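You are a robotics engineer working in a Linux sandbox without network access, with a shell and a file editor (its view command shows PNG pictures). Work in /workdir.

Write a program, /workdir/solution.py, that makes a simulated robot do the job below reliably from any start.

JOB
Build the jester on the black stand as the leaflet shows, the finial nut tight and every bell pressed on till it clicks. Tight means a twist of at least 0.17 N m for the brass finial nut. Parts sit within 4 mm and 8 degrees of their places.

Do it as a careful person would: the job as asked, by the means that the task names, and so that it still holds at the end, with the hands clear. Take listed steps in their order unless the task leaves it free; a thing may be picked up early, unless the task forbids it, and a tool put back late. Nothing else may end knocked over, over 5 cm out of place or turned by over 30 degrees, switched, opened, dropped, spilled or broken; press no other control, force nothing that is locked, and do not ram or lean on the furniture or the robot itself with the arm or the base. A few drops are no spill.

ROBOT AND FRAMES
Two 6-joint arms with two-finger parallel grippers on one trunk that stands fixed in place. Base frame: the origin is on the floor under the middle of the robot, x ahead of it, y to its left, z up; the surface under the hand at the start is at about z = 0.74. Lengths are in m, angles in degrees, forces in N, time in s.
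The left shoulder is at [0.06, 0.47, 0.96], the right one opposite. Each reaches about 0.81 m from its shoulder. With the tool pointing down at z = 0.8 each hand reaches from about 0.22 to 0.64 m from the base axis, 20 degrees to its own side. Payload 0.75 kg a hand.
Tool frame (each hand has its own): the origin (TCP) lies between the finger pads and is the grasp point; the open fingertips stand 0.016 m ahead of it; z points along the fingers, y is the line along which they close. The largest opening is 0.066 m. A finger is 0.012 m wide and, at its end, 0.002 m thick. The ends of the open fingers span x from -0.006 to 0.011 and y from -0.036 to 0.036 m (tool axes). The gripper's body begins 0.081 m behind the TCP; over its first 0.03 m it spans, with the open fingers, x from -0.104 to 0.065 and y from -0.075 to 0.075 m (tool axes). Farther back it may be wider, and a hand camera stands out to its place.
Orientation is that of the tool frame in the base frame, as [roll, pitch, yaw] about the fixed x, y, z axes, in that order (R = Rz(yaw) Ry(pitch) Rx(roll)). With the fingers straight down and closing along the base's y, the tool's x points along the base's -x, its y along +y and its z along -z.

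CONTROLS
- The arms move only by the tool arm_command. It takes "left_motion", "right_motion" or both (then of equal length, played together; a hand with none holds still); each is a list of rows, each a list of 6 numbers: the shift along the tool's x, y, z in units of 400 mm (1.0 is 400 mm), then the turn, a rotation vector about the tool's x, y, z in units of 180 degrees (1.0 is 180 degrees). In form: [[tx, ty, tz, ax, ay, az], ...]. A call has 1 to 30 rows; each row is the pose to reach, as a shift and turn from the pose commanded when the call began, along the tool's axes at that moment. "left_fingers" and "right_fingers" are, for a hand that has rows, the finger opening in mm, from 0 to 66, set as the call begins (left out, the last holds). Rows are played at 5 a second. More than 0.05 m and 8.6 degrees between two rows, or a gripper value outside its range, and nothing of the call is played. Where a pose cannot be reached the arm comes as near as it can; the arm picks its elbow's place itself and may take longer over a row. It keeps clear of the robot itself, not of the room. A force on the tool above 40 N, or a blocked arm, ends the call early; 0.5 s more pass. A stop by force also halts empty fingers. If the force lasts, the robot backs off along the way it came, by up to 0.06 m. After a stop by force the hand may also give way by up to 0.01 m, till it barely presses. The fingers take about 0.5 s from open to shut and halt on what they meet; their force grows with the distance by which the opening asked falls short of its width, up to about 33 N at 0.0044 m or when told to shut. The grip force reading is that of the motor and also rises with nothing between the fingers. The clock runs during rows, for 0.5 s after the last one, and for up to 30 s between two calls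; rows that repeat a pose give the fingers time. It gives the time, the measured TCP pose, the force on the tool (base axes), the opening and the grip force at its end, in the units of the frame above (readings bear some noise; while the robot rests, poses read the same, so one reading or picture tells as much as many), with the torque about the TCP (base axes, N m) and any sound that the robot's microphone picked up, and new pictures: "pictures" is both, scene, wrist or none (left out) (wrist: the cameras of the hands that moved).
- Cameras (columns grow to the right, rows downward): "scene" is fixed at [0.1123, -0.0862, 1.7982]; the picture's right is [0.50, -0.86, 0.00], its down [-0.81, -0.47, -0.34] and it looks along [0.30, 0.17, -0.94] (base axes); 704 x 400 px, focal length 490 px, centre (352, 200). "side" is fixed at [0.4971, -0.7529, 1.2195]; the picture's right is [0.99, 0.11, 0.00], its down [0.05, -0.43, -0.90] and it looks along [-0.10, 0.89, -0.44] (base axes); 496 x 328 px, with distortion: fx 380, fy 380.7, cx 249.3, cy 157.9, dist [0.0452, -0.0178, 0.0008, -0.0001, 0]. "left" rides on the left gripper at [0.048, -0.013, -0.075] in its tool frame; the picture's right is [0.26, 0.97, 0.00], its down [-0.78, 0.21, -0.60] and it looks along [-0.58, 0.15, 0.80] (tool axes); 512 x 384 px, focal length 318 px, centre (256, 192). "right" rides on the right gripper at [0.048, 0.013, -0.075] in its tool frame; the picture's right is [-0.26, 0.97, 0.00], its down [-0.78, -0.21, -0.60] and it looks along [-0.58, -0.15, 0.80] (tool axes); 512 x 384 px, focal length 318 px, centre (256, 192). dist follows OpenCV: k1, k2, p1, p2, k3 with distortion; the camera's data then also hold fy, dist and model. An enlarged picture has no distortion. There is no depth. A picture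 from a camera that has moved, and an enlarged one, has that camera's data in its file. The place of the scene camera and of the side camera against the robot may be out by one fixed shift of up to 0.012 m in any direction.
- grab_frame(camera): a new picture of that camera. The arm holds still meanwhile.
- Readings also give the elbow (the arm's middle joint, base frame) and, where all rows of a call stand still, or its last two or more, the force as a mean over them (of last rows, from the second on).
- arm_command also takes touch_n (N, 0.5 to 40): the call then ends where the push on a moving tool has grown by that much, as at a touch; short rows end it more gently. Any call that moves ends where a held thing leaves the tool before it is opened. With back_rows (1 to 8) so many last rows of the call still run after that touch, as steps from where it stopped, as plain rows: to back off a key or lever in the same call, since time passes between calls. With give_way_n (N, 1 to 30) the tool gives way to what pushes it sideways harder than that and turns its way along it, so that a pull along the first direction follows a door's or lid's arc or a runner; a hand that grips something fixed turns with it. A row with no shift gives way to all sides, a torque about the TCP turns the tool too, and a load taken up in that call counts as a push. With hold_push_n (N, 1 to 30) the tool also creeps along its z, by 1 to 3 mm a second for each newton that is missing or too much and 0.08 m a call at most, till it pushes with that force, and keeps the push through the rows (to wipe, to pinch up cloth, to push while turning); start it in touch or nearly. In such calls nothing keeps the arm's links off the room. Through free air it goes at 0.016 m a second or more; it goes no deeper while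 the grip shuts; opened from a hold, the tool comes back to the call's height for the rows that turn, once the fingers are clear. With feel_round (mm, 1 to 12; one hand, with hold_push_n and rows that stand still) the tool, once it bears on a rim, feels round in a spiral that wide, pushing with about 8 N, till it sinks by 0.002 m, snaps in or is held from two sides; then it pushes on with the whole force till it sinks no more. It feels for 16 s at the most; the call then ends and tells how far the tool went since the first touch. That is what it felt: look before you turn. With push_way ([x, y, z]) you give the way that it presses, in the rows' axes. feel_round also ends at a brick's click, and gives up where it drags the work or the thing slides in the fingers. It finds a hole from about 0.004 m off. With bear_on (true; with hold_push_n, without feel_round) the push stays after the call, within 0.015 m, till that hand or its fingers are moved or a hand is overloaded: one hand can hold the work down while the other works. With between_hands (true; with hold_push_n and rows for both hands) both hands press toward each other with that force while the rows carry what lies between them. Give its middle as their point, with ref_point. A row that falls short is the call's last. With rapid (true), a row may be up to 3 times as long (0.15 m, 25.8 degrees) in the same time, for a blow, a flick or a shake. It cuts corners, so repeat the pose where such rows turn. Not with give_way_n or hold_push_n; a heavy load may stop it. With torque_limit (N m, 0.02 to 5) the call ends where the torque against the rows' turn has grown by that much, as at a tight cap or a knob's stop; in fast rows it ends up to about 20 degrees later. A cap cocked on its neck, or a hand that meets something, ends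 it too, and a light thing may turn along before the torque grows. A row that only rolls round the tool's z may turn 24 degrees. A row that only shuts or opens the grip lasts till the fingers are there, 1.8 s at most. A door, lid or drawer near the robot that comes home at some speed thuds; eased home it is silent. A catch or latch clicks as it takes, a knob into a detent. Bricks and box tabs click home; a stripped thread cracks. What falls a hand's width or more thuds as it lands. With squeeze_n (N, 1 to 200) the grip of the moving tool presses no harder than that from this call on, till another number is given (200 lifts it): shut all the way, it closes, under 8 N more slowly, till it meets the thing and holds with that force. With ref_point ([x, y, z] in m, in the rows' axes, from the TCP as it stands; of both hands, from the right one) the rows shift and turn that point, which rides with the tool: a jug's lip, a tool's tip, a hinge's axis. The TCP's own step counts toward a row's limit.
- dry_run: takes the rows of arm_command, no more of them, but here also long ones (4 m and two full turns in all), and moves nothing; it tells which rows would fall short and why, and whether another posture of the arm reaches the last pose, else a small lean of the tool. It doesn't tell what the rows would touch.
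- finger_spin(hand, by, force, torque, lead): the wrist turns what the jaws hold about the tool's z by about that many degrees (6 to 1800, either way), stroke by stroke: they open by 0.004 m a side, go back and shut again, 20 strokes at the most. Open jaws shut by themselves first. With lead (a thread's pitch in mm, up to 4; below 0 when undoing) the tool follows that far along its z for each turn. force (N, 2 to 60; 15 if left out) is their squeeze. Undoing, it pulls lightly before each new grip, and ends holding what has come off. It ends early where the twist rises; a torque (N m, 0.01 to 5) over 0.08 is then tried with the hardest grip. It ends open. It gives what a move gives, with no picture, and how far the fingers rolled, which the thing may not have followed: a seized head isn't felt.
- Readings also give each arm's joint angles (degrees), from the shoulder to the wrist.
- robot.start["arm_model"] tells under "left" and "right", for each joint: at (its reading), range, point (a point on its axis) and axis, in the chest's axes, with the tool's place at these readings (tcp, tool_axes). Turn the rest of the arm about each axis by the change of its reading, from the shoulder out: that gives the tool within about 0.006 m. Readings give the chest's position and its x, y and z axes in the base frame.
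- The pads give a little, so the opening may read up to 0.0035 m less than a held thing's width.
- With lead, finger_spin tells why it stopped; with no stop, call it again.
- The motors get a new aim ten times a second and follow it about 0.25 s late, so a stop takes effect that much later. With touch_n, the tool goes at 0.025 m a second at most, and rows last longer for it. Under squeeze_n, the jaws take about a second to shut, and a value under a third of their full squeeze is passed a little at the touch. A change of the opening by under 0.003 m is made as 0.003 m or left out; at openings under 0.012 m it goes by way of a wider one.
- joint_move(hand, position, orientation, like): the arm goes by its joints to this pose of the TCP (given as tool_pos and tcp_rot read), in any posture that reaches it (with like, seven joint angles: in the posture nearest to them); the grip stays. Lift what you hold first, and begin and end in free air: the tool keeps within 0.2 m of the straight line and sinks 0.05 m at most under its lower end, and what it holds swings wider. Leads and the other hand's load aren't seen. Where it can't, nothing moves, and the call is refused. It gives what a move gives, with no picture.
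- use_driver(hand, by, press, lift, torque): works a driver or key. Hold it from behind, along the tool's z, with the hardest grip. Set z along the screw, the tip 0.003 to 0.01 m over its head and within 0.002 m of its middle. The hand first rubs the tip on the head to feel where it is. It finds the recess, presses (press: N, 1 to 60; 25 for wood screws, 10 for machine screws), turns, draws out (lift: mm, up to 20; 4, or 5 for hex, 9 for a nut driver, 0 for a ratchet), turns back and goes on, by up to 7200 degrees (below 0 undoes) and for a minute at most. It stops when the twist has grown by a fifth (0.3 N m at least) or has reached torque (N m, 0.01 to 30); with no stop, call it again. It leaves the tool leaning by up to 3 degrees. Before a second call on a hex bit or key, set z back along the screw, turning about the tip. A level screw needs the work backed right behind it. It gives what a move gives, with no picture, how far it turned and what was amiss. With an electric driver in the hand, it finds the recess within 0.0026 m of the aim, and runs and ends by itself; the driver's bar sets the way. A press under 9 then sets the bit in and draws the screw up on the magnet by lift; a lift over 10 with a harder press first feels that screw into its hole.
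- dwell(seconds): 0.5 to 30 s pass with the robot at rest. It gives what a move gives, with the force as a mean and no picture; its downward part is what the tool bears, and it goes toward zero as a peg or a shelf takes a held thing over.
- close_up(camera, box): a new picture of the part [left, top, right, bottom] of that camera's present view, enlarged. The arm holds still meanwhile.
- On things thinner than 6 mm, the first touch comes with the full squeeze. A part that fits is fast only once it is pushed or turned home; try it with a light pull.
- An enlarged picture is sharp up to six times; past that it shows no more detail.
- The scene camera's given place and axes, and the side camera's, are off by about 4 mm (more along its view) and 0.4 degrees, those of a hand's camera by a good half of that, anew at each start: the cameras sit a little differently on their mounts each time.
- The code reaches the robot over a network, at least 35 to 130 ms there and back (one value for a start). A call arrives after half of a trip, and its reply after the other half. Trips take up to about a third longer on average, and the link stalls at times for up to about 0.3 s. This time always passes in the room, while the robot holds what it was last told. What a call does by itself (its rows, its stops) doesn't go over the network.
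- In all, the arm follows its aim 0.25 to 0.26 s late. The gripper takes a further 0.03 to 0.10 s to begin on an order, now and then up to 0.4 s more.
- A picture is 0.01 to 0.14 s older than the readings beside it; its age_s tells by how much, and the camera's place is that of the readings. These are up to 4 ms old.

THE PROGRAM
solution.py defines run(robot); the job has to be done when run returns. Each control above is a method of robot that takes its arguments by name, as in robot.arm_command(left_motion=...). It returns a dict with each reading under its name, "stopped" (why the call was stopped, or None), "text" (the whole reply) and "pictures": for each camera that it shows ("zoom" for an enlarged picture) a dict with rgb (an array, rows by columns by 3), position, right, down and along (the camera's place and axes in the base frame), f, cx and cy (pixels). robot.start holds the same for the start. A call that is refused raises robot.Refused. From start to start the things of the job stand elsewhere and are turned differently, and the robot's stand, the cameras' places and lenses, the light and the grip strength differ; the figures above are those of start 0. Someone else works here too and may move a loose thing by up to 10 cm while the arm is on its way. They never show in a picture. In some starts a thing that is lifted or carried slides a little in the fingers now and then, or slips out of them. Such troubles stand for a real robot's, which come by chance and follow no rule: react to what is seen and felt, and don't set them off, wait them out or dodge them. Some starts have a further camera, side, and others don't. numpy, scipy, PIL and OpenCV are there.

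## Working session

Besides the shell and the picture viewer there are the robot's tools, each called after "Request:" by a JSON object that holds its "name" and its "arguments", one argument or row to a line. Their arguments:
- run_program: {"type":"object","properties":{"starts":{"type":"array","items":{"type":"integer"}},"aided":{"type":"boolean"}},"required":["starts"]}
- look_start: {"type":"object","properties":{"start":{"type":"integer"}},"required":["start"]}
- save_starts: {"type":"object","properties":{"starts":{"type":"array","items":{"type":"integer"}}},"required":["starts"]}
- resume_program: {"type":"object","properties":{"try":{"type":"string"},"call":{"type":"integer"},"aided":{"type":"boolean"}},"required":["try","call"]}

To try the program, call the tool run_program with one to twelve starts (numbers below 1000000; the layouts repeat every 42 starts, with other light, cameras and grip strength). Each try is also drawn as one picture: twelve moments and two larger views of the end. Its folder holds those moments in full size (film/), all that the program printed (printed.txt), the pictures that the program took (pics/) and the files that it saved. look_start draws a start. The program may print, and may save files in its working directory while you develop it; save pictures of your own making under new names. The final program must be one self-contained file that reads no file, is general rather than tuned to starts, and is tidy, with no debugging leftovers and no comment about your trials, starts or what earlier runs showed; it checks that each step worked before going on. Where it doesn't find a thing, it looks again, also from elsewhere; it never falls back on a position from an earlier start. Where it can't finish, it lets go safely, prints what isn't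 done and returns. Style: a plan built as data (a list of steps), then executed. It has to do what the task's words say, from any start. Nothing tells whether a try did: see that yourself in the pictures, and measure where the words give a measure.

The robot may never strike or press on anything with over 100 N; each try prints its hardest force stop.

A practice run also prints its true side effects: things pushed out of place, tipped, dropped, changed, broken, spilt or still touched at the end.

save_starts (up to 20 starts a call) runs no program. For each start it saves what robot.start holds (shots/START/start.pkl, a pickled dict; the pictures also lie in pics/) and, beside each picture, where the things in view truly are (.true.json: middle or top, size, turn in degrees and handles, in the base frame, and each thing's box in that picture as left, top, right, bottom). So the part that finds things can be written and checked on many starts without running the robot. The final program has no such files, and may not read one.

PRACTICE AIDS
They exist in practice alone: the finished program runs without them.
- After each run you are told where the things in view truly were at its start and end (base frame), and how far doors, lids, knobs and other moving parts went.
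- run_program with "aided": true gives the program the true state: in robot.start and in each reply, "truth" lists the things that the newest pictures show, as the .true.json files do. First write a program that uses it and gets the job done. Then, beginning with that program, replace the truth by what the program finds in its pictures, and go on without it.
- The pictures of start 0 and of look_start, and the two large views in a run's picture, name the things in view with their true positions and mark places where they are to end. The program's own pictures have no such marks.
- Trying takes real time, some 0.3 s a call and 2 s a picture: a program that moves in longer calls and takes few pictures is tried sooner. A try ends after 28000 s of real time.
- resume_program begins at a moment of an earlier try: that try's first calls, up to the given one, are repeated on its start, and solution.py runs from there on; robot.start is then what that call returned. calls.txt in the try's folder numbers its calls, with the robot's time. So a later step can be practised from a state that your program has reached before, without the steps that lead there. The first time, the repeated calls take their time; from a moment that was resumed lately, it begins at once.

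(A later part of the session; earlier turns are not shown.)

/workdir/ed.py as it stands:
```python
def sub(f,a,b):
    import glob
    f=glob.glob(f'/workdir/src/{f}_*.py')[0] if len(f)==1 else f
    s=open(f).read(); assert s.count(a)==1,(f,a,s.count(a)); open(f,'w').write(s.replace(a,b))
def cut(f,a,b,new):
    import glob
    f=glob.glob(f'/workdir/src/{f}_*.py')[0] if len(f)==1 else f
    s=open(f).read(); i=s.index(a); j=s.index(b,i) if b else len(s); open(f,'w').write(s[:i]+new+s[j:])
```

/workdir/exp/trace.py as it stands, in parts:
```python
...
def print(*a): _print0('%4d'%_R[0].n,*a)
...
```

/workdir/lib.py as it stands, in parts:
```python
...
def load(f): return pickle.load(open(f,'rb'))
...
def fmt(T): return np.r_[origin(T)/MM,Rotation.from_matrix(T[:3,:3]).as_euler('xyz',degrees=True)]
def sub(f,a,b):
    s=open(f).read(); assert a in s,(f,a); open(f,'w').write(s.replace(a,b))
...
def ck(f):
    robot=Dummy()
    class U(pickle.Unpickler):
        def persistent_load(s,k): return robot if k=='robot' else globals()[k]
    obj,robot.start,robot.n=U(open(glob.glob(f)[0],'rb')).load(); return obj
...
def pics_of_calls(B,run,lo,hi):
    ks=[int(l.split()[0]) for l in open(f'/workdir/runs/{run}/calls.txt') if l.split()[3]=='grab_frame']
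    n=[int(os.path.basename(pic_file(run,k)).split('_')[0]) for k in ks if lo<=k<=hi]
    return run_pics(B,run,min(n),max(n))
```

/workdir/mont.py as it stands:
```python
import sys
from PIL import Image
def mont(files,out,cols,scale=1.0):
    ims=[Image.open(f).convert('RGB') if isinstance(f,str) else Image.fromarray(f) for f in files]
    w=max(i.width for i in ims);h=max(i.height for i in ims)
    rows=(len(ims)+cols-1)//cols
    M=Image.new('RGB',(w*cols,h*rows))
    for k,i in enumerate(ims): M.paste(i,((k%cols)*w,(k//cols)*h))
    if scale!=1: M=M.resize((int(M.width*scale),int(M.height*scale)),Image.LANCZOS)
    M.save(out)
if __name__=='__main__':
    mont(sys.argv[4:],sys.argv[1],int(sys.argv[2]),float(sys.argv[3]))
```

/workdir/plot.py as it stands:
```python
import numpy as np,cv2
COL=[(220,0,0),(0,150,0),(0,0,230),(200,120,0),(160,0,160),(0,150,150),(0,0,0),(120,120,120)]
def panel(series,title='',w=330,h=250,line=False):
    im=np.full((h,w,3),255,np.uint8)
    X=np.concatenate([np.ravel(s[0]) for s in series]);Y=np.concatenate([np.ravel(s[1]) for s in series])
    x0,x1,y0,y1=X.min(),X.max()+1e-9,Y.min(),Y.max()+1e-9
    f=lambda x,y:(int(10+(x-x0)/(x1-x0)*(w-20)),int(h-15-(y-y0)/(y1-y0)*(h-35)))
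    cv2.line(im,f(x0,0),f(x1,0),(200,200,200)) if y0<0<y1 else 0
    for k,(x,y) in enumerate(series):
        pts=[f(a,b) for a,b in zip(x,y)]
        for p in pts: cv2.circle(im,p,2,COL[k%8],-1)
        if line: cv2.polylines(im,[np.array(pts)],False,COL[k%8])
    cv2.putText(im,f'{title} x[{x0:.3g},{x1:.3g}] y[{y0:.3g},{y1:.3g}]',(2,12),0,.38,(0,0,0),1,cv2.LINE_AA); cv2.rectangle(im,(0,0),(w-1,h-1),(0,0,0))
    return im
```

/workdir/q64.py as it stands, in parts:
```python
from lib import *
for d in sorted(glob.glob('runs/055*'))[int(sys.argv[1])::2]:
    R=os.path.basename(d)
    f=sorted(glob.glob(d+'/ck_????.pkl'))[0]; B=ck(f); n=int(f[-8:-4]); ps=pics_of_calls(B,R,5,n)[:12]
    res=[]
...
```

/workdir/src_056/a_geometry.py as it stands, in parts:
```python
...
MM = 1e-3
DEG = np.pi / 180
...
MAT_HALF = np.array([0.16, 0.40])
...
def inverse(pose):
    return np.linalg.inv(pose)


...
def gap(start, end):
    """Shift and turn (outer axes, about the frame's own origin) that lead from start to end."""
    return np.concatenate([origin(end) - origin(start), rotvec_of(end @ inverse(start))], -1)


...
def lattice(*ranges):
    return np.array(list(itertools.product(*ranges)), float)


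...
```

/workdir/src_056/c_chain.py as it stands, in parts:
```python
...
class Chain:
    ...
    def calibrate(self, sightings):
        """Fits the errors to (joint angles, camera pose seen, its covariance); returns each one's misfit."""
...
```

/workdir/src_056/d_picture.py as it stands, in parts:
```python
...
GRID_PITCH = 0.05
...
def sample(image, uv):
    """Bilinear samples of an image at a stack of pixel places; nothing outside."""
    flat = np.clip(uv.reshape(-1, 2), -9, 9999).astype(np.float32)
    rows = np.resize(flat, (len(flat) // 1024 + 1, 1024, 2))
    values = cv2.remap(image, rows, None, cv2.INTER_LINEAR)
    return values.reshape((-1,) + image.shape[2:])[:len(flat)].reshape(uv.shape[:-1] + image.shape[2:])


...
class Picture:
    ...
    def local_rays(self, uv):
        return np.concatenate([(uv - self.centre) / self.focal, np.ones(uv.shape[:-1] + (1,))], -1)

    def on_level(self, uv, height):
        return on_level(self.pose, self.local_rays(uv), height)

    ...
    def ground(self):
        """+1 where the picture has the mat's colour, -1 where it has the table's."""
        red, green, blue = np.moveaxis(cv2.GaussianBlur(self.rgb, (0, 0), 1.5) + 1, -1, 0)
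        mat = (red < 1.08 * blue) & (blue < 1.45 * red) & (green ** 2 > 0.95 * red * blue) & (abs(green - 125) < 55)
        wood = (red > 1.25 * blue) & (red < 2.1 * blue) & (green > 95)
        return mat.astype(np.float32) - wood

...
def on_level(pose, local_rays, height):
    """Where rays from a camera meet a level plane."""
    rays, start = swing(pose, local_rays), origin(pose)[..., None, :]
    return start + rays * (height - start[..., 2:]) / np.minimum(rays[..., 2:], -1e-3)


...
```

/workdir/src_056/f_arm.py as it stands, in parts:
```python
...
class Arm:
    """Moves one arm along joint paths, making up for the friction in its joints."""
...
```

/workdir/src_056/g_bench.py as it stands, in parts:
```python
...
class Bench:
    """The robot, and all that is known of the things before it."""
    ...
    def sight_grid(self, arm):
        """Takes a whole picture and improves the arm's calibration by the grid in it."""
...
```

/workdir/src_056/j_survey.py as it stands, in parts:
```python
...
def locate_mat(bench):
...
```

View /workdir/runs/056_start73501/film.png

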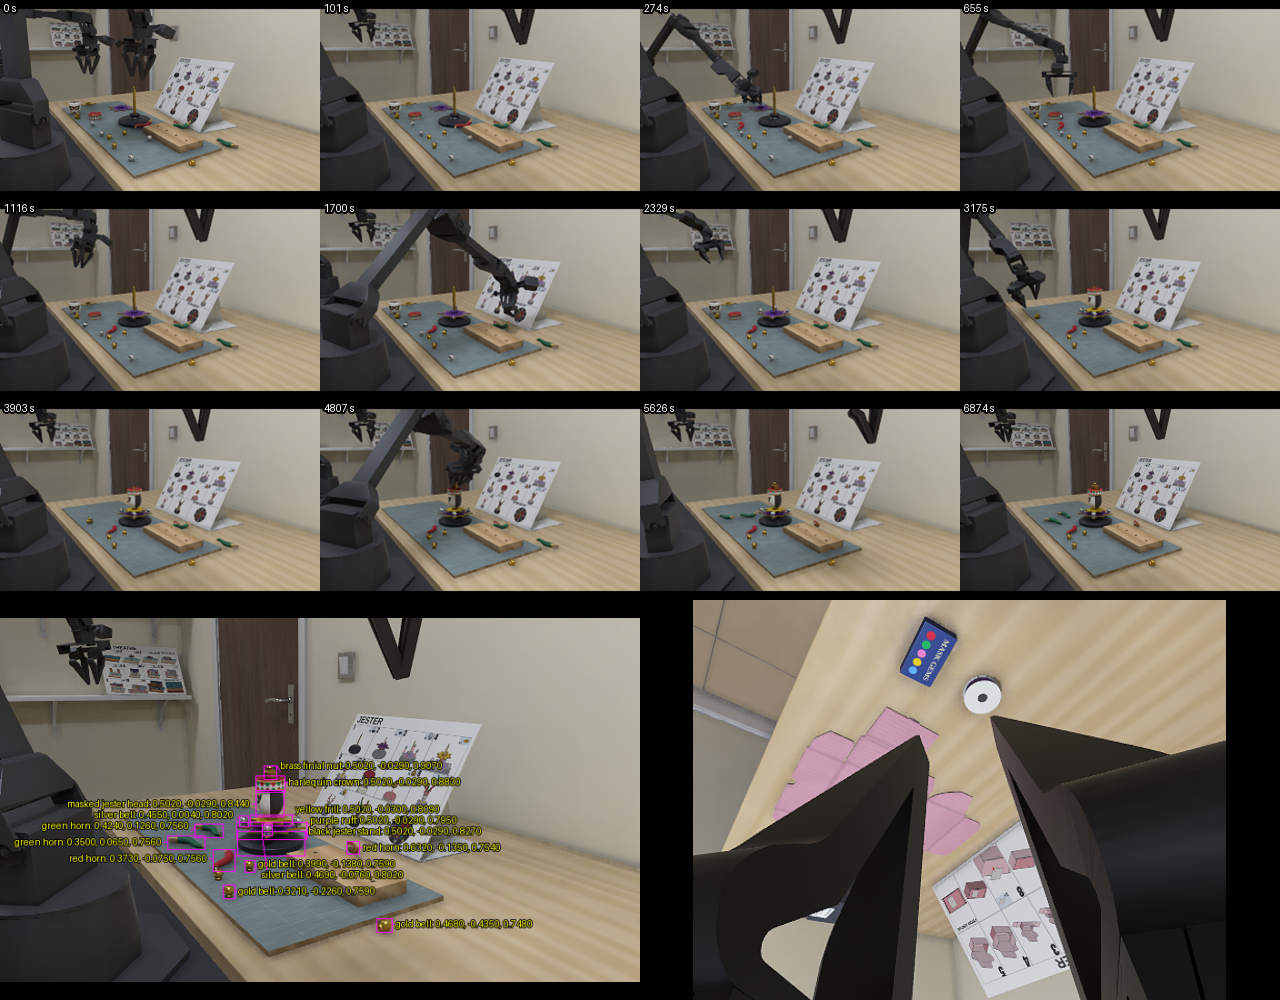

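```bash
cd /workdir && ls runs/056_start73501 && head -20 runs/056_start73501/printed.txt && head -90 runs/056_start73501/calls.txt | cut -c1-160 && cat pv.py && cat src/f_arm.py src/c_chain.py
```

```text
calls.txt
film
film.png
pics
printed.txt
solution.py
Done: clear the space round the stand
Done: put the ruff on the post
Setback: the silver bell has moved
Setback: the silver bell is not where it was
Setback: the silver bell is not where it was
Setback: the silver bell is not where it was
Setback: the silver bell has moved
Setback: the silver bell is not where it was
Setback: the silver bell is not where it was
Setback: the silver bell is not where it was
Setback: the silver bell is not where it was
Setback: the fingers missed the silver bell
Setback: the fingers missed the silver bell
Setback: the silver bell is not where it was
Setback: neither hand can get hold of the silver bell
Setback: the silver bell is not where it was
Done: press the silver bells on the ruff
Done: put the frill on the post
Done: put the head on the post
Setback: the left arm was stopped: stopped in row 6 (left hand): the held thing left the tool; the commanded pose is now the measured one
1 0.8 s joint_move
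2 6.6 s arm_command
3 7.4 s joint_move
4 8.2 s joint_move
5 11.9 s arm_command
6 12.7 s joint_move
7 12.7 s grab_frame
8 17.0 s arm_command
9 17.8 s joint_move
10 17.9 s grab_frame
11 18.0 s grab_frame
12 22.0 s arm_command
13 22.8 s joint_move
14 22.9 s grab_frame
15 26.5 s arm_command
16 27.2 s joint_move
17 27.3 s grab_frame
18 34.0 s arm_command
19 36.1 s arm_command
20 36.9 s joint_move
21 37.0 s grab_frame
22 41.4 s arm_command
23 42.2 s joint_move
24 42.3 s grab_frame
25 49.0 s arm_command
26 51.2 s arm_command
27 52.0 s joint_move
28 52.1 s grab_frame
29 58.0 s arm_command
30 58.8 s joint_move
31 63.6 s arm_command
32 64.4 s joint_move
33 64.4 s grab_frame
34 64.5 s grab_frame
35 69.1 s arm_command
36 69.9 s joint_move
37 70.0 s grab_frame
38 74.0 s arm_command
39 74.8 s joint_move
40 74.8 s grab_frame
41 81.5 s arm_command
42 84.3 s arm_command
43 85.0 s joint_move
44 85.1 s grab_frame
45 89.3 s arm_command
46 90.1 s joint_move
47 90.2 s grab_frame
48 96.1 s arm_command
49 96.9 s joint_move
50 97.0 s grab_frame
51 101.3 s arm_command
52 102.1 s joint_move
53 135.4 s arm_command
54 136.2 s joint_move
55 136.3 s grab_frame
56 136.4 s close_up
57 141.1 s arm_command
58 141.8 s joint_move
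59 141.9 s grab_frame
60 142.0 s close_up
61 146.3 s arm_command
62 147.1 s joint_move
63 147.2 s grab_frame
64 147.3 s close_up
65 151.2 s arm_command
66 152.0 s joint_move
67 152.1 s grab_frame
68 152.2 s close_up
69 159.1 s arm_command
70 163.9 s arm_command
71 164.7 s joint_move
72 164.7 s grab_frame
73 164.8 s close_up
74 166.6 s arm_command
75 169.0 s arm_command
76 171.6 s arm_command
77 174.2 s arm_command
78 176.8 s arm_command
79 179.4 s arm_command
80 179.4 s close_up
81 182.1 s arm_command
82 184.0 s arm_command
83 186.4 s arm_command
84 187.4 s arm_command
85 187.5 s close_up
86 193.0 s arm_command
87 193.8 s joint_move
88 196.3 s arm_command
89 198.5 s arm_command
90 199.9 s arm_command
import json,glob,re,sys,numpy as np
from PIL import Image, ImageDraw
run=sys.argv[1]; lo,hi=int(sys.argv[2]),int(sys.argv[3]); cols=int(sys.argv[4]) if len(sys.argv)>4 else 6
fs=sorted(glob.glob(f'runs/{run}/pics/*.json'),key=lambda f:int(re.findall(r'(\d+)_\w+\.json',f)[0]))
L=[l.split() for l in open(f'runs/{run}/calls.txt')]
ks=[(int(l[0]),l[1]) for l in L if l[3] in('grab_frame','close_up')]
fs=fs[-len(ks):]
sel=[(k,f) for k,f in zip(ks,fs) if lo<=k[0]<=hi]
W=1560//cols;H=W*3//4
im=Image.new('RGB',(W*cols,H*((len(sel)-1)//cols+1)))
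for i,(k,f) in enumerate(sel):
    j=json.load(open(f)); print(k,np.round(j['position'],3),np.round(j['along'],2))
    p=Image.open(f[:-4]+'png').convert('RGB').resize((W,H)); ImageDraw.Draw(p).text((3,3),str(k),fill='yellow'); im.paste(p,(i%cols*W,i//cols*H))
im.save('v/a.png')


# ---------------------------------------------------------------- driving an arm

STIFFNESS = np.array([160, 250, 230, 75, 75, 10])
LEARNING = np.array([0.45, 0.6, 0.6, 0.4, 0.4, 0.3])
LARGEST_BIAS = np.array([0.2, 1.2, 1, 0.45, 0.45, 0.45]) * DEG


class Arm:
    """Moves one arm along joint paths, making up for the friction in its joints."""

    def __init__(self, robot, side, sounds):
        self.robot, self.side, self.sounds = robot, side, sounds
        start = robot.start
        mount = inverse(self.read_pose(start)) @ stated_pose(start['pictures'][side])
        self.chain = Chain(start['arm_model'][side], np.round(start['chest position'], 3), mount)
        self.held = self.grip = None
        self.note(start)
        self.aim = self.q
        self.lag = np.zeros(6)
        self.bias = np.zeros((2, 6))
        self.forward = np.ones(6, int)
        self.gain = np.ones(3)
        self.sightings = []

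    def read_pose(self, reply):
        angles = Rotation.from_euler('xyz', reply[self.side + '_tcp_rot'], degrees=True)
        return frame(angles.as_rotvec(), reply[self.side + '_tool_pos'])

    def note(self, reply):
        self.reply = reply
        self.q = self.chain.read_joints(self.read_pose(reply))
        self.width = reply[self.side + '_gripper_width']
        self.force = np.array(reply.get(self.side + '_mean force', reply[self.side + '_force']))
        self.wrench = np.r_[self.force, reply[self.side + '_torque']]
        self.sounds.add(str(reply.get('heard')))
        if self.held:
            self.held.pose = self.pose @ self.grip

    @property
    def pose(self):
        return self.chain.tool(self.q)

    @property
    def is_empty(self):
        return self.width < 3 * MM

    def take_aim(self):
        """Commands the aim outright: rows only add to the commanded pose, which a row that falls short changes."""
        pose = self.chain.tool(self.aim, true=False)
        with contextlib.suppress(self.robot.Refused):
            self.note(self.robot.joint_move(
                hand=self.side, position=origin(pose).tolist(), like=self.reply[self.side + '_joint angles'],
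                orientation=Rotation.from_matrix(pose[:3, :3]).as_euler('xyz', degrees=True).tolist()))

    def play(self, aims, opening=None, **options):
        """Sends joint aims as rows."""
        aims = self.paced([self.aim, *np.clip(aims, *self.chain.ranges)], 0.045, 8 * DEG)
        if opening is not None:
            options[self.side + '_fingers'] = float(np.clip(opening / MM, 0, 66))
        for first in range(0, len(aims), 30):
            batch = aims[first:first + 30]
            moves = inverse(self.chain.tool(self.aim, true=False)) @ self.chain.tool(batch, true=False)
            options[self.side + '_motion'] = np.hstack([origin(moves) / 0.4, rotvec_of(moves) / np.pi]).tolist()
            self.note(self.robot.arm_command(**options))
            self.aim = batch[-1]
            if self.reply['stopped']:
                self.aim, self.lag = self.q, np.zeros(6)
                raise Setback('the %s arm was stopped: %s' % (self.side, self.reply['stopped']))
            if 'out of reach' in self.reply['text']:
                self.aim = self.q + self.lag
                self.take_aim()
                raise Setback('the %s arm fell short' % self.side)

    def paced(self, path, length, angle):
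        """The path after its first point, in steps no longer than given."""
        steps = []
        for a, b in zip(path, path[1:]):
            poses = self.chain.tool(np.linspace(a, b, 9))
            pieces = 8 * gap(poses[:-1], poses[1:])
            count = max(norm(pieces[:, :3], axis=1).max() / length, norm(pieces[:, 3:], axis=1).max() / angle,
                        abs(b - a).max() / angle)
            steps.extend(np.linspace(a, b, int(count) + 2)[1:])
        return np.array(steps)

    def dead_band(self, q):
        """How far the aim leads each joint when it turns backward, and when it turns forward."""
        frames = self.chain.frames(q)
        load = norm(((origin(frames[3]) + origin(frames[6])) / 2 - self.chain.shoulder)[:2])
        return np.array([[-0.16, -0.9 - 3.1 * load, -0.75, -0.2, -0.18, -0.2],
                         [0.16, -0.17, -0.05, 0.2, 0.18, 0.2]]) * DEG + self.bias

    @property
    def goal(self):
        """The joint angles last asked for."""
        return self.aim - self.lag

    def load(self, point, forces):
        """How far the aim has to lead the joints for a point of the tool to exert these forces."""
        return forces @ self.chain.jacobian(self.q, point)[:3] / STIFFNESS

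    def led(self, path, load=0.):
        """Aims that make the joints follow the path in spite of their friction, and not creep where they rest."""
        aims, last, rested = [], self.goal, 0
        for q in path:
            rested, band = np.where(abs(q - last) > 1e-5, 0, rested + 1), self.dead_band(q) + load
            self.forward = np.where(rested, self.forward, q > last)
            self.lag = np.select([rested == 0, rested > 3], [band[self.forward, range(6)], band.mean(0)], self.lag)
            aims.append(q + self.lag)
            last = q
        return aims

    def follow(self, path, pace=0.04, **options):
        """Goes through the joint angles of the path, slowing down at each."""
        steps, last = [], self.goal
        for q in path:
            leg = np.r_[[last], self.paced([last, q], pace, 7 * DEG)]
            steps += list(leg[1:-1]) + [q + share * (leg[-2] - q) for share in (0.4, 0.1, 0)]
            last = q
        return self.play(self.led(steps + [last] * 2), **options)

    def line(self, end, count=4):
        """Joint angles along the straight way from the pose last asked for, as far as the joints allow."""
        start = self.chain.tool(self.goal)
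        path = self.chain.joints(nudged(start, np.linspace(0, 1, count + 1)[1:, None] * gap(start, end)))
        return np.clip(path, JOINT_LIMITS[0] - 4 * DEG, JOINT_LIMITS[1] + 4 * DEG)

    def glide(self, end, pace=0.005, **options):
        length = norm(gap(self.chain.tool(self.goal), end) * [1, 1, 1, 0.1, 0.1, 0.1])
        path = self.line(end, int(length / pace) + 2)
        easing = [path[-1] + share * (path[-2] - path[-1]) for share in (0.4, 0.1, 0)]
        return self.play(self.led(list(path[:-1]) + easing), **options)

    def slide(self, by, pace=0.005, **options):
        return self.glide(shift(by) @ self.chain.tool(self.goal), pace, **options)

    def fingers(self, opening, rows=4, **options):
        """Stays where it is, pushing on nothing, and sets the fingers."""
        self.lag = self.dead_band(self.q).mean(0)
        self.play([self.q + self.lag] * rows, opening, **options)

    def ease(self):
        self.fingers(None, 2)

    def exert(self, q, point, forces):
        """Aims so far beyond a posture that a point of the tool, if held up there, exerts these forces in turn."""
        here, lower = self.chain.joints(shift([0 * Z, -5 * MM * Z]) @ self.chain.tool(q))
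        self.forward = (lower > here - 1e-6).astype(int)
        lags = self.dead_band(q)[self.forward, range(6)] + self.load(point, forces)
        self.lag = lags[-1]
        self.play(q + lags)

    def learn(self, q):
        """Corrects the dead band by how far the free arm has stopped from a posture."""
        self.bias[self.forward, range(6)] += np.clip(LEARNING * (q - self.q), -0.3 * DEG, 0.3 * DEG)
        self.bias = np.clip(self.bias, -LARGEST_BIAS, LARGEST_BIAS)

    def settle(self, pose, way, point=FINGERTIP, within=0.4 * MM, tries=5):
        """Closes in on a pose, each joint turning as it will further along the way, till a point is in line."""
        q, onward = self.chain.joints(shift([0 * way, 8 * MM * way]) @ pose)
        if leeway(q) < -4 * DEG:
            raise Setback('the %s arm does not reach there' % self.side)
        least = np.array([0.3, 0.3, 0.4, 0.7, 0.7, 0.8]) * DEG
        run_up = np.where(onward < q - 1e-6, -1, 1) * np.maximum(abs(onward - q), least)
        for _ in range(tries):
            start = list(self.paced([self.goal, q - 1.3 * run_up], 0.008, 4 * DEG))
            self.play(self.led(start + [q - run_up * share for share in (1.3, 1, 0.6, 0.3, 0.12, 0.03, 0, 0)]))
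            self.learn(q)
            miss = carry(self.pose, point) - carry(pose, point)
            if norm(np.cross(miss, way)) < within and abs(miss @ way) < 3 * within:
                break
        return miss

    def bodies(self, q=None, width=None):
        """The shapes of the fingers, the palm and the forearm, each with its pose."""
        frames = self.chain.frames(self.q if q is None else q)
        half = (self.width if width is None else width) / 2
        return ([(FINGERS[side], frames[6] @ shift(side * half * Y)) for side in FINGERS]
                + [(PALM, frames[6]), (FOREARM, frames[3] @ shift(-self.chain.fore * X))])


# ---------------------------------------------------------------- kinematics

JOINT_AXES = np.array([Z, Y, Y, X, Y, X])
TOOL_AXES = axes(-Z, Y, X, np.zeros(3))
JOINT_LIMITS = np.array([[-170, -95, 22, -165, 14, -168], [170, 67, 170, 165, 121, 168]]) * DEG
GRACE = 3 * DEG


class Chain:
    """An arm's geometry: as its motors read it, and as it truly is once calibrated."""

    def __init__(self, model, chest, mount):
        points = np.array(model['point'])
        self.shoulder = points[1] + chest
        self.upper, self.fore = norm(points[3] - points[1]), norm(points[5] - points[3])
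        self.hand = norm(model['tcp'] - points[5])
        self.ranges = (np.delete(model['range'], 2, 0) + [0.4, -0.4]).T * DEG
        rise = points[3] - points[1]
        self.crook = np.arctan2(dot(np.cross(Z, rise), model['axis'][1]), rise[2]) - model['at'][1] * DEG
        self.links = np.array([shift(self.shoulder), np.eye(4),
                               shift(carry(turn(Y, self.crook), self.upper * Z)) @ turn(Y, -np.pi / 2),
                               shift(self.fore * X), np.eye(4), np.eye(4)])
        self.last_link = shift(self.hand * X) @ TOOL_AXES
        self.mount = self.true_mount = mount
        self.assume(np.zeros((7, 6)))
        doubt = np.tile([1 * MM] * 3 + [0.15 * DEG] * 3, (7, 1))
        doubt[:6, 3:] += JOINT_AXES * np.array([[1], [1], [1], [3], [3], [4]]) * DEG
        doubt[0] = [15 * MM, 15 * MM, 5 * MM, 0.5 * DEG, 0.5 * DEG, 1.5 * DEG]
        doubt[6] = [2.5 * MM] * 3 + [0.25 * DEG] * 3
        self.doubt = doubt.ravel()
        self.covariance = np.diag(self.doubt ** 2)

    def assume(self, errors):
        """Takes these shifts and turns of the six links and of the camera for the true ones."""
        flaws = frame(errors[:, 3:], errors[:, :3])
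        self.errors, self.true_links, self.lens = errors, self.links @ flaws[:6], self.true_mount @ flaws[6]

    def fix_camera(self, mount):
        self.true_mount = mount
        self.doubt[-6:] = [0.4 * MM] * 3 + [0.1 * DEG] * 3
        self.assume(np.r_[self.errors[:6], np.zeros((1, 6))])

    def frames(self, q, true=True):
        """The frame before each joint, then the tool's."""
        out, pose = [], np.eye(4)
        turns = frame(q[..., None] * JOINT_AXES)
        for k, link in enumerate(self.true_links if true else self.links):
            out.append(pose @ link)
            pose = out[k] @ turns[..., k, :, :]
        return out + [pose @ self.last_link]

    def tool(self, q, true=True):
        return self.frames(q, true)[6]

    def jacobian(self, q, point=(0, 0, 0)):
        """Shift and turn, for each joint, of a point that rides with the tool."""
        frames = self.frames(q)
        ways = np.array([swing(f, axis) for f, axis in zip(frames, JOINT_AXES)])
        arms = carry(frames[6], point) - origin(np.array(frames[:6]))
        return np.vstack([np.cross(ways, arms).T, ways.T])

    def read_joints(self, pose):
        """Joint angles at which the motors read this tool pose; elbow up and wrist bent down."""
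        wrist = origin(pose) - self.hand * pose[..., :3, 2] - self.shoulder
        far = norm(wrist, axis=-1)
        bend = np.arccos(np.clip((far ** 2 - self.upper ** 2 - self.fore ** 2) / (2 * self.upper * self.fore), -1, 1))
        lean = np.arccos(wrist[..., 2] / far) - np.arctan2(self.fore * np.sin(bend),
                                                           self.upper + self.fore * np.cos(bend))
        waist = azimuth(wrist)
        r = turn(Y, np.pi / 2 - lean - bend) @ turn(Z, -waist) @ pose @ TOOL_AXES.T
        return np.stack([waist, lean - self.crook, bend + self.crook, np.arctan2(r[..., 1, 0], -r[..., 2, 0]),
                         np.arccos(np.clip(r[..., 0, 0], -1, 1)), np.arctan2(r[..., 0, 1], r[..., 0, 2])], -1)

    def joints(self, pose, rounds=3):
        """Joint angles that truly bring the tool to this pose."""
        q = self.read_joints(pose)
        for _ in range(rounds):
            q = self.read_joints(pose @ inverse(self.tool(q)) @ self.tool(q, true=False))
        return q

    def predict(self, q):
        """The camera's true pose, and how it depends on the errors."""
        frames = self.frames(q)
        camera = frames[6] @ self.lens
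        blocks = []
        for f in frames[:6] + [camera]:
            ways = np.broadcast_to(swing(f, np.eye(3)), camera[..., :3, :3].shape)
            blocks.append(np.block([[ways, 0 * ways], [np.cross(ways, origin(camera - f)[..., None, :]), ways]]))
        return camera, np.concatenate(blocks, -2).swapaxes(-1, -2)

    def calibrate(self, sightings):
        """Fits the errors to (joint angles, camera pose seen, its covariance); returns each one's misfit."""
        q, seen, covariances = map(np.array, zip(*sightings))
        weights = np.linalg.inv(covariances + READING_NOISE)
        for wariness in (0, 0, 0.05, 0.05):
            cameras, slopes = self.predict(q)
            offs = gap(cameras, seen)
            misfits = np.einsum('ni,nij,nj->n', offs, weights, offs)
            weighted = slopes.swapaxes(1, 2) @ weights / (1 + wariness * misfits)[:, None, None]
            self.covariance = np.linalg.inv(np.diag(self.doubt ** -2.) + (weighted @ slopes).sum(0))
            pull = np.einsum('nij,nj->i', weighted, offs) - self.errors.ravel() / self.doubt ** 2
            self.assume(self.errors + (self.covariance @ pull).reshape(7, 6))
        return misfits


READING_NOISE = spread(0.25 * MM, 0.05)


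def leeway(q):
    """How far the nearest joint is from its limit."""
    return np.minimum(q - JOINT_LIMITS[0], JOINT_LIMITS[1] - q).min(-1)


def strain(q, grace=0.):
    """How awkward a posture is; infinite where it lies beyond the limits by more than the grace."""
    cost = (42 * DEG / q[..., 2]) ** 5 + (q[..., 3] / 1.6) ** 2 + (q[..., 5] / 2.8) ** 2
    return np.where(leeway(q) > -grace, cost + np.exp(-leeway(q) / (12 * DEG)), np.inf)
```

Request:
{"name": "save_starts", "arguments": {
  "starts": [73501]
}}

```text
shots/73501: start.pkl, pics/000_scene.true.json, pics/000_right.true.json, pics/000_left.true.json, pics/000_side.true.json
```

```bash
cd /workdir && ls runs/056_start73501/pics | head -50 | tr '\n' ' '; grep -n "^def \|^class " src/d_picture.py src/e_fit.py; sed -n '/^def find_mat/,$p' src/e_fit.py | head -150; grep -n "GRID" src/*.py
```

```text
000_left.json 000_left.png 000_right.json 000_right.png 000_scene.json 000_scene.png 000_side.json 000_side.png 009_scene.json 009_scene.png 013_left.json 013_left.png 014_left.json 014_left.png 017_left.json 017_left.png 021_left.json 021_left.png 026_left.json 026_left.png 030_left.json 030_left.png 035_left.json 035_left.png 042_right.json 042_right.png 043_right.json 043_right.png 047_right.json 047_right.png 051_right.json 051_right.png 056_right.json 056_right.png 060_right.json 060_right.png 064_right.json 064_right.png 071_right.json 071_right.png 072_zoom.json 072_zoom.png 075_right.json 075_right.png 076_zoom.json 076_zoom.png 080_right.json 080_right.png 081_zoom.json 081_zoom.png src/d_picture.py:11:def stated_pose(data):
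src/d_picture.py:16:def sample(image, uv):
src/d_picture.py:24:def ramp(value, low, high):
src/d_picture.py:28:def likenesses(colours):
src/d_picture.py:43:class Picture:
src/d_picture.py:119:def on_level(pose, local_rays, height):
src/d_picture.py:125:def box_sum(image, size):
src/d_picture.py:129:def find_mat(pictures):
src/d_picture.py:148:def grid_guess(picture, rays, along, pose):
src/d_picture.py:166:def locate_on_grid(picture, mat, covariance):
src/e_fit.py:5:def nearest_faces(picture, bodies, uv):
src/e_fit.py:33:class Edges:
src/e_fit.py:100:class Fit:
src/e_fit.py:115:def fit(shape, pose, freedom, pictures, others=(), rounds=3):
src/e_fit.py:152:def free(metres, degrees, pose=np.eye(4), about=(0, 0, 0)):
src/d_picture.py:5:GRID_PITCH = 0.05
src/d_picture.py:6:GRID_LINES = (np.array([-150.5, -100, -50, 0, 50, 100, 150.5]) * MM,
src/d_picture.py:156:    waves = (np.exp(2j * np.pi / GRID_PITCH * on_level(poses, rays, 0)[..., :2]) * family).sum(1)
src/d_picture.py:158:    slides = (lattice([-1, 0, 1], [-1, 0, 1]) - np.angle(waves[best]) / (2 * np.pi)) * GRID_PITCH
src/d_picture.py:183:        offs = [places[:, k, None] - GRID_LINES[k] for k in (0, 1)]
```

```bash
cd /workdir && sed -n 1,215p src/d_picture.py; cat > q65.py <<'E'
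from lib import *
R=sys.argv[1]; n=R.split('start')[1]
def data(f):
    d=json.load(open(f[:-4]+'.json')); d['rgb']=np.array(Image.open(f).convert('RGB')); return d
fs=sorted(glob.glob(f'runs/{R}/pics/*.png'),key=lambda f:int(os.path.basename(f).split('_')[0]))
class Rob:
    Refused=KeyError
    def __init__(s):
        s.start=load(f'shots/{n}/start.pkl'); s.fs=[f for f in fs if not os.path.basename(f).startswith('000')]
    def grab_frame(s,camera):
        f=s.fs.pop(0); assert camera in f,(camera,f); s.last=f
        return {'pictures':{camera:data(f)}}
Arm.take_aim=lambda s:None; Bench.park=lambda *a:None; Bench.overlook=lambda *a:None
_log=locate_on_grid
def locate_on_grid(p,mat,cov):
    r=_log(p,mat,cov)
    if r:
        off=gap(p.pose,r[0]); print(rob.last[-14:],'off',off[:3]/MM,off[3:]/DEG,'mahal %.1f'%(off@np.linalg.solve(cov+r[1],off)),'sd',np.sqrt(np.diag(cov))[:3]/MM,np.sqrt(np.diag(r[1]))[:3]/MM)
    else: print(rob.last[-14:],'none')
    return r
rob=Rob(); B=Bench(rob); locate_mat(B); print(fmt(B.mat))
pics=[]
for a in B.arms:
    pics+=calibrate(B,a); print(a.side,a.chain.calibrate(a.sightings)); print(np.c_[a.chain.errors[:,:3]/MM,a.chain.errors[:,3:]/DEG]); print('mount',gap(a.chain.mount,a.chain.true_mount)/[MM,MM,MM,DEG,DEG,DEG])
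if len(sys.argv)>2:
    rob.fs=[f for f in rob.fs if 'zoom' not in f]
    for i in range(int(sys.argv[2])):
        B.sight_grid(B.arms['right' in rob.fs[0][-14:]])
E
python3 q65.py 056_start73501 30
```

```text
# ---------------------------------------------------------------- pictures and the mat's grid

GRID_PITCH = 0.05
GRID_LINES = (np.array([-150.5, -100, -50, 0, 50, 100, 150.5]) * MM,
              np.r_[-390.8, np.arange(-350, 351, 50), 390.2] * MM)
MAT_COLOUR = np.array([110., 126., 126.])


def stated_pose(data):
    pose = axes(data['right'], data['down'], data['along'], data['position'])
    return frame(rotvec_of(pose), origin(pose))


def sample(image, uv):
    """Bilinear samples of an image at a stack of pixel places; nothing outside."""
    flat = np.clip(uv.reshape(-1, 2), -9, 9999).astype(np.float32)
    rows = np.resize(flat, (len(flat) // 1024 + 1, 1024, 2))
    values = cv2.remap(image, rows, None, cv2.INTER_LINEAR)
    return values.reshape((-1,) + image.shape[2:])[:len(flat)].reshape(uv.shape[:-1] + image.shape[2:])


def ramp(value, low, high):
    return np.clip((value - low) / (high - low), 0, 1)


def likenesses(colours):
    """For each paint, how well these colours go with it (0 to 1)."""
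    if not colours.size:
        return np.zeros((len(PAINTS),) + colours.shape[:-1])
    hue, depth, light = np.moveaxis(cv2.cvtColor(colours, cv2.COLOR_RGB2HSV), -1, 0)

    def tint(middle, half, least):
        return ramp(abs(wrapped(hue - middle, 360)), 1.5 * half, half) * ramp(depth, least - 0.12, least)

    pale = ramp(depth, 0.36, 0.26)
    return np.array([np.ones_like(hue), tint(272, 22, 0.3), tint(47, 14, 0.58), tint(353, 14, 0.42),
                     tint(148, 22, 0.42), pale * ramp(light, 95, 135), ramp(light, 110, 70),
                     tint(36, 13, 0.25) * ramp(depth, 0.75, 0.62), ramp(depth, 0.6, 0.45) * ramp(light, 15, 45)])


class Picture:
    """A picture with its camera's pose, which may be out by slack sideways and by doubt along its sight."""

    def __init__(self, data, pose, gain=1., slack=0.4 * MM):
        self.data, self.pose, self.slack, self.doubt = data, pose, slack, 0.
        self.rgb = (data['rgb'] * gain).astype(np.float32)
        self.focal = data['f']
        self.centre = np.array([data['cx'], data['cy']]) - 0.5
        self.size = np.array(self.rgb.shape[1::-1])
        self.hands = []
        self.blurs = {}

    def blurred(self, stride):
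        level = round(2 * np.log2(stride))
        if level not in self.blurs:
            self.blurs[level] = cv2.GaussianBlur(self.rgb, (0, 0), 0.6 * 2 ** (level / 2))
        return self.blurs[level]

    def project(self, points):
        local = (points - origin(self.pose)) @ self.pose[:3, :3]
        return local[..., :2] / np.maximum(local[..., 2:], 1e-4) * self.focal + self.centre

    def shows(self, uv, margin=2):
        return ((uv > margin) & (uv < self.size - 1 - margin)).all(-1)

    def local_rays(self, uv):
        return np.concatenate([(uv - self.centre) / self.focal, np.ones(uv.shape[:-1] + (1,))], -1)

    def on_level(self, uv, height):
        return on_level(self.pose, self.local_rays(uv), height)

    def pixels(self, stride):
        rows, columns = np.mgrid[0:self.size[1]:stride, 0:self.size[0]:stride]
        return np.stack([columns.ravel(), rows.ravel()], -1)

    def covered(self, bodies):
        """The pixels that show any of the (shape, pose) bodies, with a small margin."""
        mask = np.zeros(self.rgb.shape[:2], np.uint8)
        for shape, pose in bodies:
            corners = carry(pose, shape.quads[:, 0])
            corners = corners[carry(inverse(self.pose), corners)[:, 2] > 5 * MM]
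            if len(corners):
                cv2.fillConvexPoly(mask, cv2.convexHull(np.round(self.project(corners)).astype(np.int32)), 1)
        return cv2.dilate(mask, np.ones((7, 7))) > 0

    def balance(self, places):
        """The gain that gives the mat its colour, if most of these places that are not hidden show it."""
        colours = sample(self.rgb, self.project(places))
        greens = colours[:, 1]
        return MAT_COLOUR / np.median(colours[greens > 0.6 * np.percentile(greens[greens > 0], 75)], 0)

    def ground(self):
        """+1 where the picture has the mat's colour, -1 where it has the table's."""
        red, green, blue = np.moveaxis(cv2.GaussianBlur(self.rgb, (0, 0), 1.5) + 1, -1, 0)
        mat = (red < 1.08 * blue) & (blue < 1.45 * red) & (green ** 2 > 0.95 * red * blue) & (abs(green - 125) < 55)
        wood = (red > 1.25 * blue) & (red < 2.1 * blue) & (green > 95)
        return mat.astype(np.float32) - wood

    def grid_points(self, reach):
        """Middles of the thin light lines on the mat, and the direction across each."""
        width = max(1.3, 0.0005 * self.focal / reach)
        light = cv2.GaussianBlur(np.log(self.rgb.sum(2) + 10), (0, 0), width)
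        dy, dx = np.gradient(light)
        (dxy, dxx), dyy = np.gradient(dx), np.gradient(dy, axis=0)
        angle = 0.5 * np.arctan2(-2 * dxy, dyy - dxx)
        split = np.hypot((dxx - dyy) / 2, dxy)
        curve = (dxx + dyy) / 2 - split - 1e-9
        offset = -(dx * np.cos(angle) + dy * np.sin(angle)) / curve
        on_mat = cv2.erode((self.ground() > 0).astype(np.uint8), np.ones((int(7 * width),) * 2), borderValue=0) > 0
        strength = -curve * width ** 2
        floor = max(0.007, 3 * np.median(abs(strength[on_mat]))) if on_mat.any() else 1
        rows, columns = np.nonzero(on_mat & (abs(offset) < 0.55) & (strength > floor) & (split > -0.3 * curve))
        across = np.stack([np.cos(angle[rows, columns]), np.sin(angle[rows, columns])], -1)
        return np.stack([columns, rows], -1) + across * offset[rows, columns, None], across


def on_level(pose, local_rays, height):
    """Where rays from a camera meet a level plane."""
    rays, start = swing(pose, local_rays), origin(pose)[..., None, :]
    return start + rays * (height - start[..., 2:]) / np.minimum(rays[..., 2:], -1e-3)


def box_sum(image, size):
    return cv2.boxFilter(image, -1, size, normalize=False, borderType=cv2.BORDER_CONSTANT)


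def find_mat(pictures):
    """The mat's frame as a fixed camera shows it, and the share of the mat that is seen."""
    cell = 4 * MM
    xs, ys = np.arange(0.15, 0.85, cell), np.arange(-0.8, 0.8, cell)
    ground = np.sign(sum(picture.ground() for picture in pictures))
    inner = tuple(int(n) | 1 for n in 2 * MAT_HALF[::-1] / cell)
    outer = tuple(n + 12 for n in inner)
    places = np.stack(np.broadcast_arrays(xs[:, None], ys, MAT_Z), -1)
    found = []
    for yaw in np.arange(-8, 8.1, 0.5) * DEG:
        turned = carry(turn(Z, yaw), places)
        plan = sample(ground, pictures[0].project(turned))
        inside = box_sum(plan, inner)
        score = 3 * inside - 2 * box_sum(plan, outer)
        best = np.unravel_index(score.argmax(), score.shape)
        found.append((score[best], frame(yaw * Z, turned[best]), inside[best] / np.prod(inner)))
    return max(found, key=lambda f: f[0])[1:]


def grid_guess(picture, rays, along, pose):
    """A first camera pose over the mat (in its frame) when the given one may be several degrees out."""
    tilts = np.arange(-6, 6.1, 2)
    poses = nudged(pose, lattice([0], [0], [-0.006, 0.006], tilts * DEG, tilts * DEG, np.arange(-12, 12.1, 1.5) * DEG))
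    stride = len(rays) // 700 + 1
    rays, along = rays[::stride], along[::stride]
    run = abs(on_level(pose, along, 0) - on_level(pose, rays, 0))
    family = np.stack([run[:, 0] < run[:, 1], run[:, 0] >= run[:, 1]], -1)
    waves = (np.exp(2j * np.pi / GRID_PITCH * on_level(poses, rays, 0)[..., :2]) * family).sum(1)
    best = abs(waves).sum(1).argmax()
    slides = (lattice([-1, 0, 1], [-1, 0, 1]) - np.angle(waves[best]) / (2 * np.pi)) * GRID_PITCH
    pixels = picture.pixels(4)
    places = on_level(poses[best], picture.local_rays(pixels), 0)[:, :2]
    inside = (abs(places + slides[:, None]) < MAT_HALF).all(-1)
    agreement = inside @ sample(picture.ground(), pixels) - 2000 * norm(slides, axis=1)
    return shift(np.r_[slides[agreement.argmax()], 0]) @ poses[best]


def locate_on_grid(picture, mat, covariance):
    """The camera's pose as the mat's grid shows it, with its covariance; None if the grid doesn't tell."""
    start = pose = inverse(mat) @ picture.pose
    uv, across = picture.grid_points(1.2 * pose[2, 3])
    near = norm(on_level(pose, picture.local_rays(uv), 0) - origin(pose), axis=1) < min(0.55, 3.5 * pose[2, 3])
    if near.sum() < 150:
        return None
    uv, across = uv[near], across[near]
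    rays, along = picture.local_rays(uv), picture.local_rays(uv + across[:, ::-1] * [-1, 1])
    beside = picture.local_rays(uv + across)
    if np.trace(covariance[3:, 3:]) > (1.2 * DEG) ** 2:
        pose = grid_guess(picture, rays, along, pose)
    prior = np.linalg.inv(100 * covariance)
    for tolerance in (6, 5, 4, 3, 2, 1.5, 1, 0.7, 0.5, 0.5):
        places = on_level(pose, rays, 0)
        run = abs(unit(on_level(pose, along, 0) - places))
        normals = np.where(run[:, :1] < run[:, 1:2], X, Y)
        offs = [places[:, k, None] - GRID_LINES[k] for k in (0, 1)]
        offs = np.stack([o[np.arange(len(o)), abs(o).argmin(1)] for o in offs], -1)
        pixel = abs(dot(on_level(pose, beside, 0) - places, normals)) + 1e-6
        misses = dot(offs, normals[:, :2]) / pixel
        arms = places - origin(pose)
        pushes = normals - Z * (dot(arms, normals) / arms[:, 2])[:, None]
        slope = np.hstack([pushes, np.cross(arms, pushes)]) / pixel[:, None]
        usable = (run[:, :2].min(1) < 0.3) & (abs(places[:, :2]) < MAT_HALF).all(1)
        weights = usable / (1 + (misses / tolerance) ** 2) ** 2 / 0.8 ** 2
        normal = slope.T @ (slope * weights[:, None]) + prior
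        pose = nudged(pose, np.linalg.solve(normal, prior @ gap(pose, start) - slope.T @ (weights * misses)))
    if (usable & (abs(misses) < 0.8)).sum() < max(120, 0.4 * len(uv)):
        return None
    to_room = np.kron(np.eye(2), mat[:3, :3])
    return mat @ pose, to_room @ np.linalg.inv(normal) @ to_room.T
[454.05   4.04 749.     0.     0.    -0.5 ]
left [0.84 1.68 3.44 1.86 0.37 0.54]
[[-4.16 19.96 -0.85 -0.08  0.79  0.14]
 [-0.   -0.25 -0.03  0.03 -0.95  0.  ]
 [-0.01 -0.25  0.16 -0.09  0.18 -0.02]
 [-0.26 -0.24 -0.04 -1.78 -0.    0.12]
 [-0.26 -0.21 -0.01 -0.   -2.46  0.06]
 [-0.56 -0.25  0.47 -4.23 -0.   -0.02]
 [ 0.13  0.09 -0.04  0.07 -0.1  -0.09]]
mount [-0.67  1.77 -1.16 -0.2   0.15 -0.4 ]
right [1.32 4.03 8.35 5.51 3.22 1.62]
[[-13.56 -33.61   0.55   0.07  -0.42  -1.27]
 [ -0.03   0.27   0.02  -0.01   0.63  -0.01]
 [ -0.6    0.26  -0.03   0.13  -0.4   -0.15]
 [  0.1    0.27   0.29   1.97   0.03   0.  ]
 [  0.09  -0.11  -0.2    0.    -1.98  -0.11]
 [ -0.24  -0.1    0.21   2.04  -0.    -0.  ]
 [ -0.46   0.16   0.07  -0.02   0.04   0.06]]
mount [-0.7  -1.22  1.49  0.43 -0.02  0.26]
```

```bash
cd /workdir && python3 - <<'E'
exec(open('/workdir/ed.py').read())
sub('d',"""def grid_guess(picture, rays, along, pose):""","""def outline_match(picture, pose, slides):
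    \"\"\"For each slide of a camera's pose over the mat (in its frame), how well the mat's outline fits the picture.\"\"\"
    pixels = picture.pixels(4)
    places = on_level(pose, picture.local_rays(pixels), 0)[:, :2]
    return (abs(places + slides[:, None]) < MAT_HALF).all(-1) @ sample(picture.ground(), pixels)


def grid_guess(picture, rays, along, pose):""")
sub('d',"""    pixels = picture.pixels(4)
    places = on_level(poses[best], picture.local_rays(pixels), 0)[:, :2]
    inside = (abs(places + slides[:, None]) < MAT_HALF).all(-1)
    agreement = inside @ sample(picture.ground(), pixels) - 2000 * norm(slides, axis=1)
""","""    agreement = outline_match(picture, poses[best], slides) - 2000 * norm(slides, axis=1)
""")
E
cat > q66.py <<'E'
from lib import *
slides=lattice([-1,0,1],[-1,0,1])*GRID_PITCH
for d in sorted(glob.glob('runs/055*')+glob.glob('runs/04[567]*')):
    R=os.path.basename(d)
    try:
        f=sorted(glob.glob(d+'/ck_????.pkl'))[0]; B=ck(f); ps=pics_of_calls(B,R,5,52)
    except Exception as e: print(R,'skip',repr(e)[:50]); continue
    out=[]
    for a in B.arms:
        mine=[p for p in ps if glob.glob(f'{d}/pics/{p.k:03d}_{a.side}.png')][1:7]
        m=sum(outline_match(p,inverse(B.mat)@p.pose,slides) for p in mine)
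        out.append('%s %s n%d margin %5d'%(a.side,a.chain.errors[0,:2]/MM,len(mine),m[4]-np.delete(m,4).max()))
    print(R,*out,flush=True)
E
timeout 500 python3 q66.py
```

```text
045_start20 left [-4.15  1.8 ] n6 margin  2290 right [3.97 5.58] n6 margin  2399
045_start21 left [19.34  7.89] n6 margin  2003 right [8.78 0.25] n6 margin  2449
045_start22 left [11.32  4.74] n6 margin  1966 right [-3.75  2.7 ] n6 margin  2465
045_start23 left [12.76  1.66] n6 margin  2370 right [-4.47  4.46] n6 margin  2218
045_start24 left [ -7.16 -10.64] n6 margin  1923 right [  2.58 -12.73] n6 margin  1568
045_start25 left [-8.51 11.82] n6 margin  2107 right [-9.61  9.15] n6 margin  2570
045_start26 left [-1.14  1.86] n6 margin  2173 right [-4.65  5.43] n6 margin  1970
045_start27 left [11.12 -6.96] n6 margin  2087 right [14.06 -5.24] n6 margin  2160
045_start28 left [ 0.63 17.1 ] n6 margin  2090 right [ 4.34 14.23] n6 margin  2444
045_start29 left [ -9.73 -11.94] n6 margin  2294 right [-10.08 -13.84] n6 margin  2196
045_start30 left [0.76 0.63] n6 margin  2434 right [11.41  0.69] n6 margin  2291
045_start31 left [-8.35 -7.21] n6 margin  2534 right [-10.9   -8.54] n6 margin  2577
046_start126 left [-0.96 20.2 ] n6 margin  1858 right [-8.75 17.05] n6 margin  2251
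046_start127 left [-0.58  0.  ] n6 margin  2080 right [-0.77 -2.86] n6 margin  1381
046_start128 left [-1.94 -3.41] n6 margin  1814 right [-7.53 -3.14] n6 margin  2570
046_start129 left [-7.27 14.27] n6 margin  2021 right [-10.16  11.14] n6 margin  1927
046_start130 left [-5.59  9.6 ] n6 margin  2957 right [10.06 10.33] n6 margin  1608
046_start132 left [-13.33   5.19] n6 margin  2611 right [-0.75  2.15] n6 margin  2398
046_start133 left [ 2.69 -0.47] n6 margin  2221 right [ 6.05 -2.68] n6 margin  2561
046_start134 left [-2.09  7.5 ] n6 margin  2517 right [1.46 7.03] n6 margin  2228
046_start136 left [-10.14   7.21] n6 margin  2361 right [-7.47  8.34] n6 margin  2114
046_start137 left [ 9.56 14.19] n6 margin  2173 right [-11.82  15.24] n6 margin  2373
046_start138 left [ 0.84 12.7 ] n6 margin  2043 right [ 1.   10.55] n6 margin  2157
046_start27 left [10.59 -7.13] n6 margin  2105 right [14.29 -4.8 ] n6 margin  2140
047_start170 left [ 8.18 -2.56] n6 margin  1815 right [13.65 -2.13] n6 margin  2483
047_start32 left [-0.96  9.41] n6 margin  2052 right [16.48  3.85] n6 margin  1378
047_start33 left [ 5.46 -0.93] n6 margin  1998 right [2.23 0.1 ] n6 margin  2392
047_start34 left [-6.86 -5.21] n6 margin  2114 right [-7.63 -1.55] n6 margin  1878
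047_start35 left [4.37 0.44] n6 margin  2447 right [-4.68  6.71] n6 margin  1909
047_start36 left [ 5.84 -2.55] n6 margin  2139 right [12.41  3.53] n6 margin  1795
047_start37 left [-3.08 -5.63] n6 margin  2326 right [-14.03  -6.53] n6 margin  1991
047_start38 left [3.74 8.57] n6 margin  2320 right [-0.28 11.08] n6 margin  1329
047_start39 left [-5.34 -1.41] n6 margin  1989 right [-12.53  -3.62] n6 margin  2342
047_start40 left [ -5.6  -19.95] n6 margin  2262 right [  7.59 -13.87] n6 margin  2100
047_start41 left [-13.27  -3.08] n6 margin  2214 right [-14.05  -0.01] n6 margin  2256
047_start64 left [-0.5  -6.06] n6 margin  2072 right [ 1.23 -6.89] n6 margin  2432
055_start16551 left [-7.79 -1.72] n6 margin  2117 right [-9.51 -4.86] n6 margin  2188
055_start1656 left [-3.95 -1.07] n6 margin  2465 right [-12.55  -6.87] n6 margin  1825
055_start22030 left [ 12.26 -17.7 ] n6 margin  2285 right [ 12.29 -18.63] n6 margin  1690
055_start30541 left [-5.96 12.25] n6 margin  2357 right [-1.19  9.26] n6 margin  2564
055_start3194 left [-6.35 12.63] n6 margin  1898 right [-11.95  12.2 ] n6 margin  2589
055_start35 left [4.41 0.31] n6 margin  2450 right [-4.82  6.16] n6 margin  1930
055_start38568 left [12.45 -3.29] n6 margin  2027 right [12.68 -5.48] n6 margin  2708
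055_start46395 left [-5.81  1.29] n6 margin  2053 right [6.19 2.84] n6 margin  2285
055_start46888 left [-8.28 -2.21] n6 margin  2031 right [-7.54  1.31] n6 margin  1110
055_start48160 left [8.2  9.28] n6 margin  2078 right [20.34  7.74] n6 margin  2254
055_start60103 left [-20.38  -2.71] n6 margin  1503 right [-11.57  -5.88] n6 margin  2249
055_start68927 left [-0.39  0.45] n6 margin  2106 right [ 1.39 -1.03] n6 margin  2498
```

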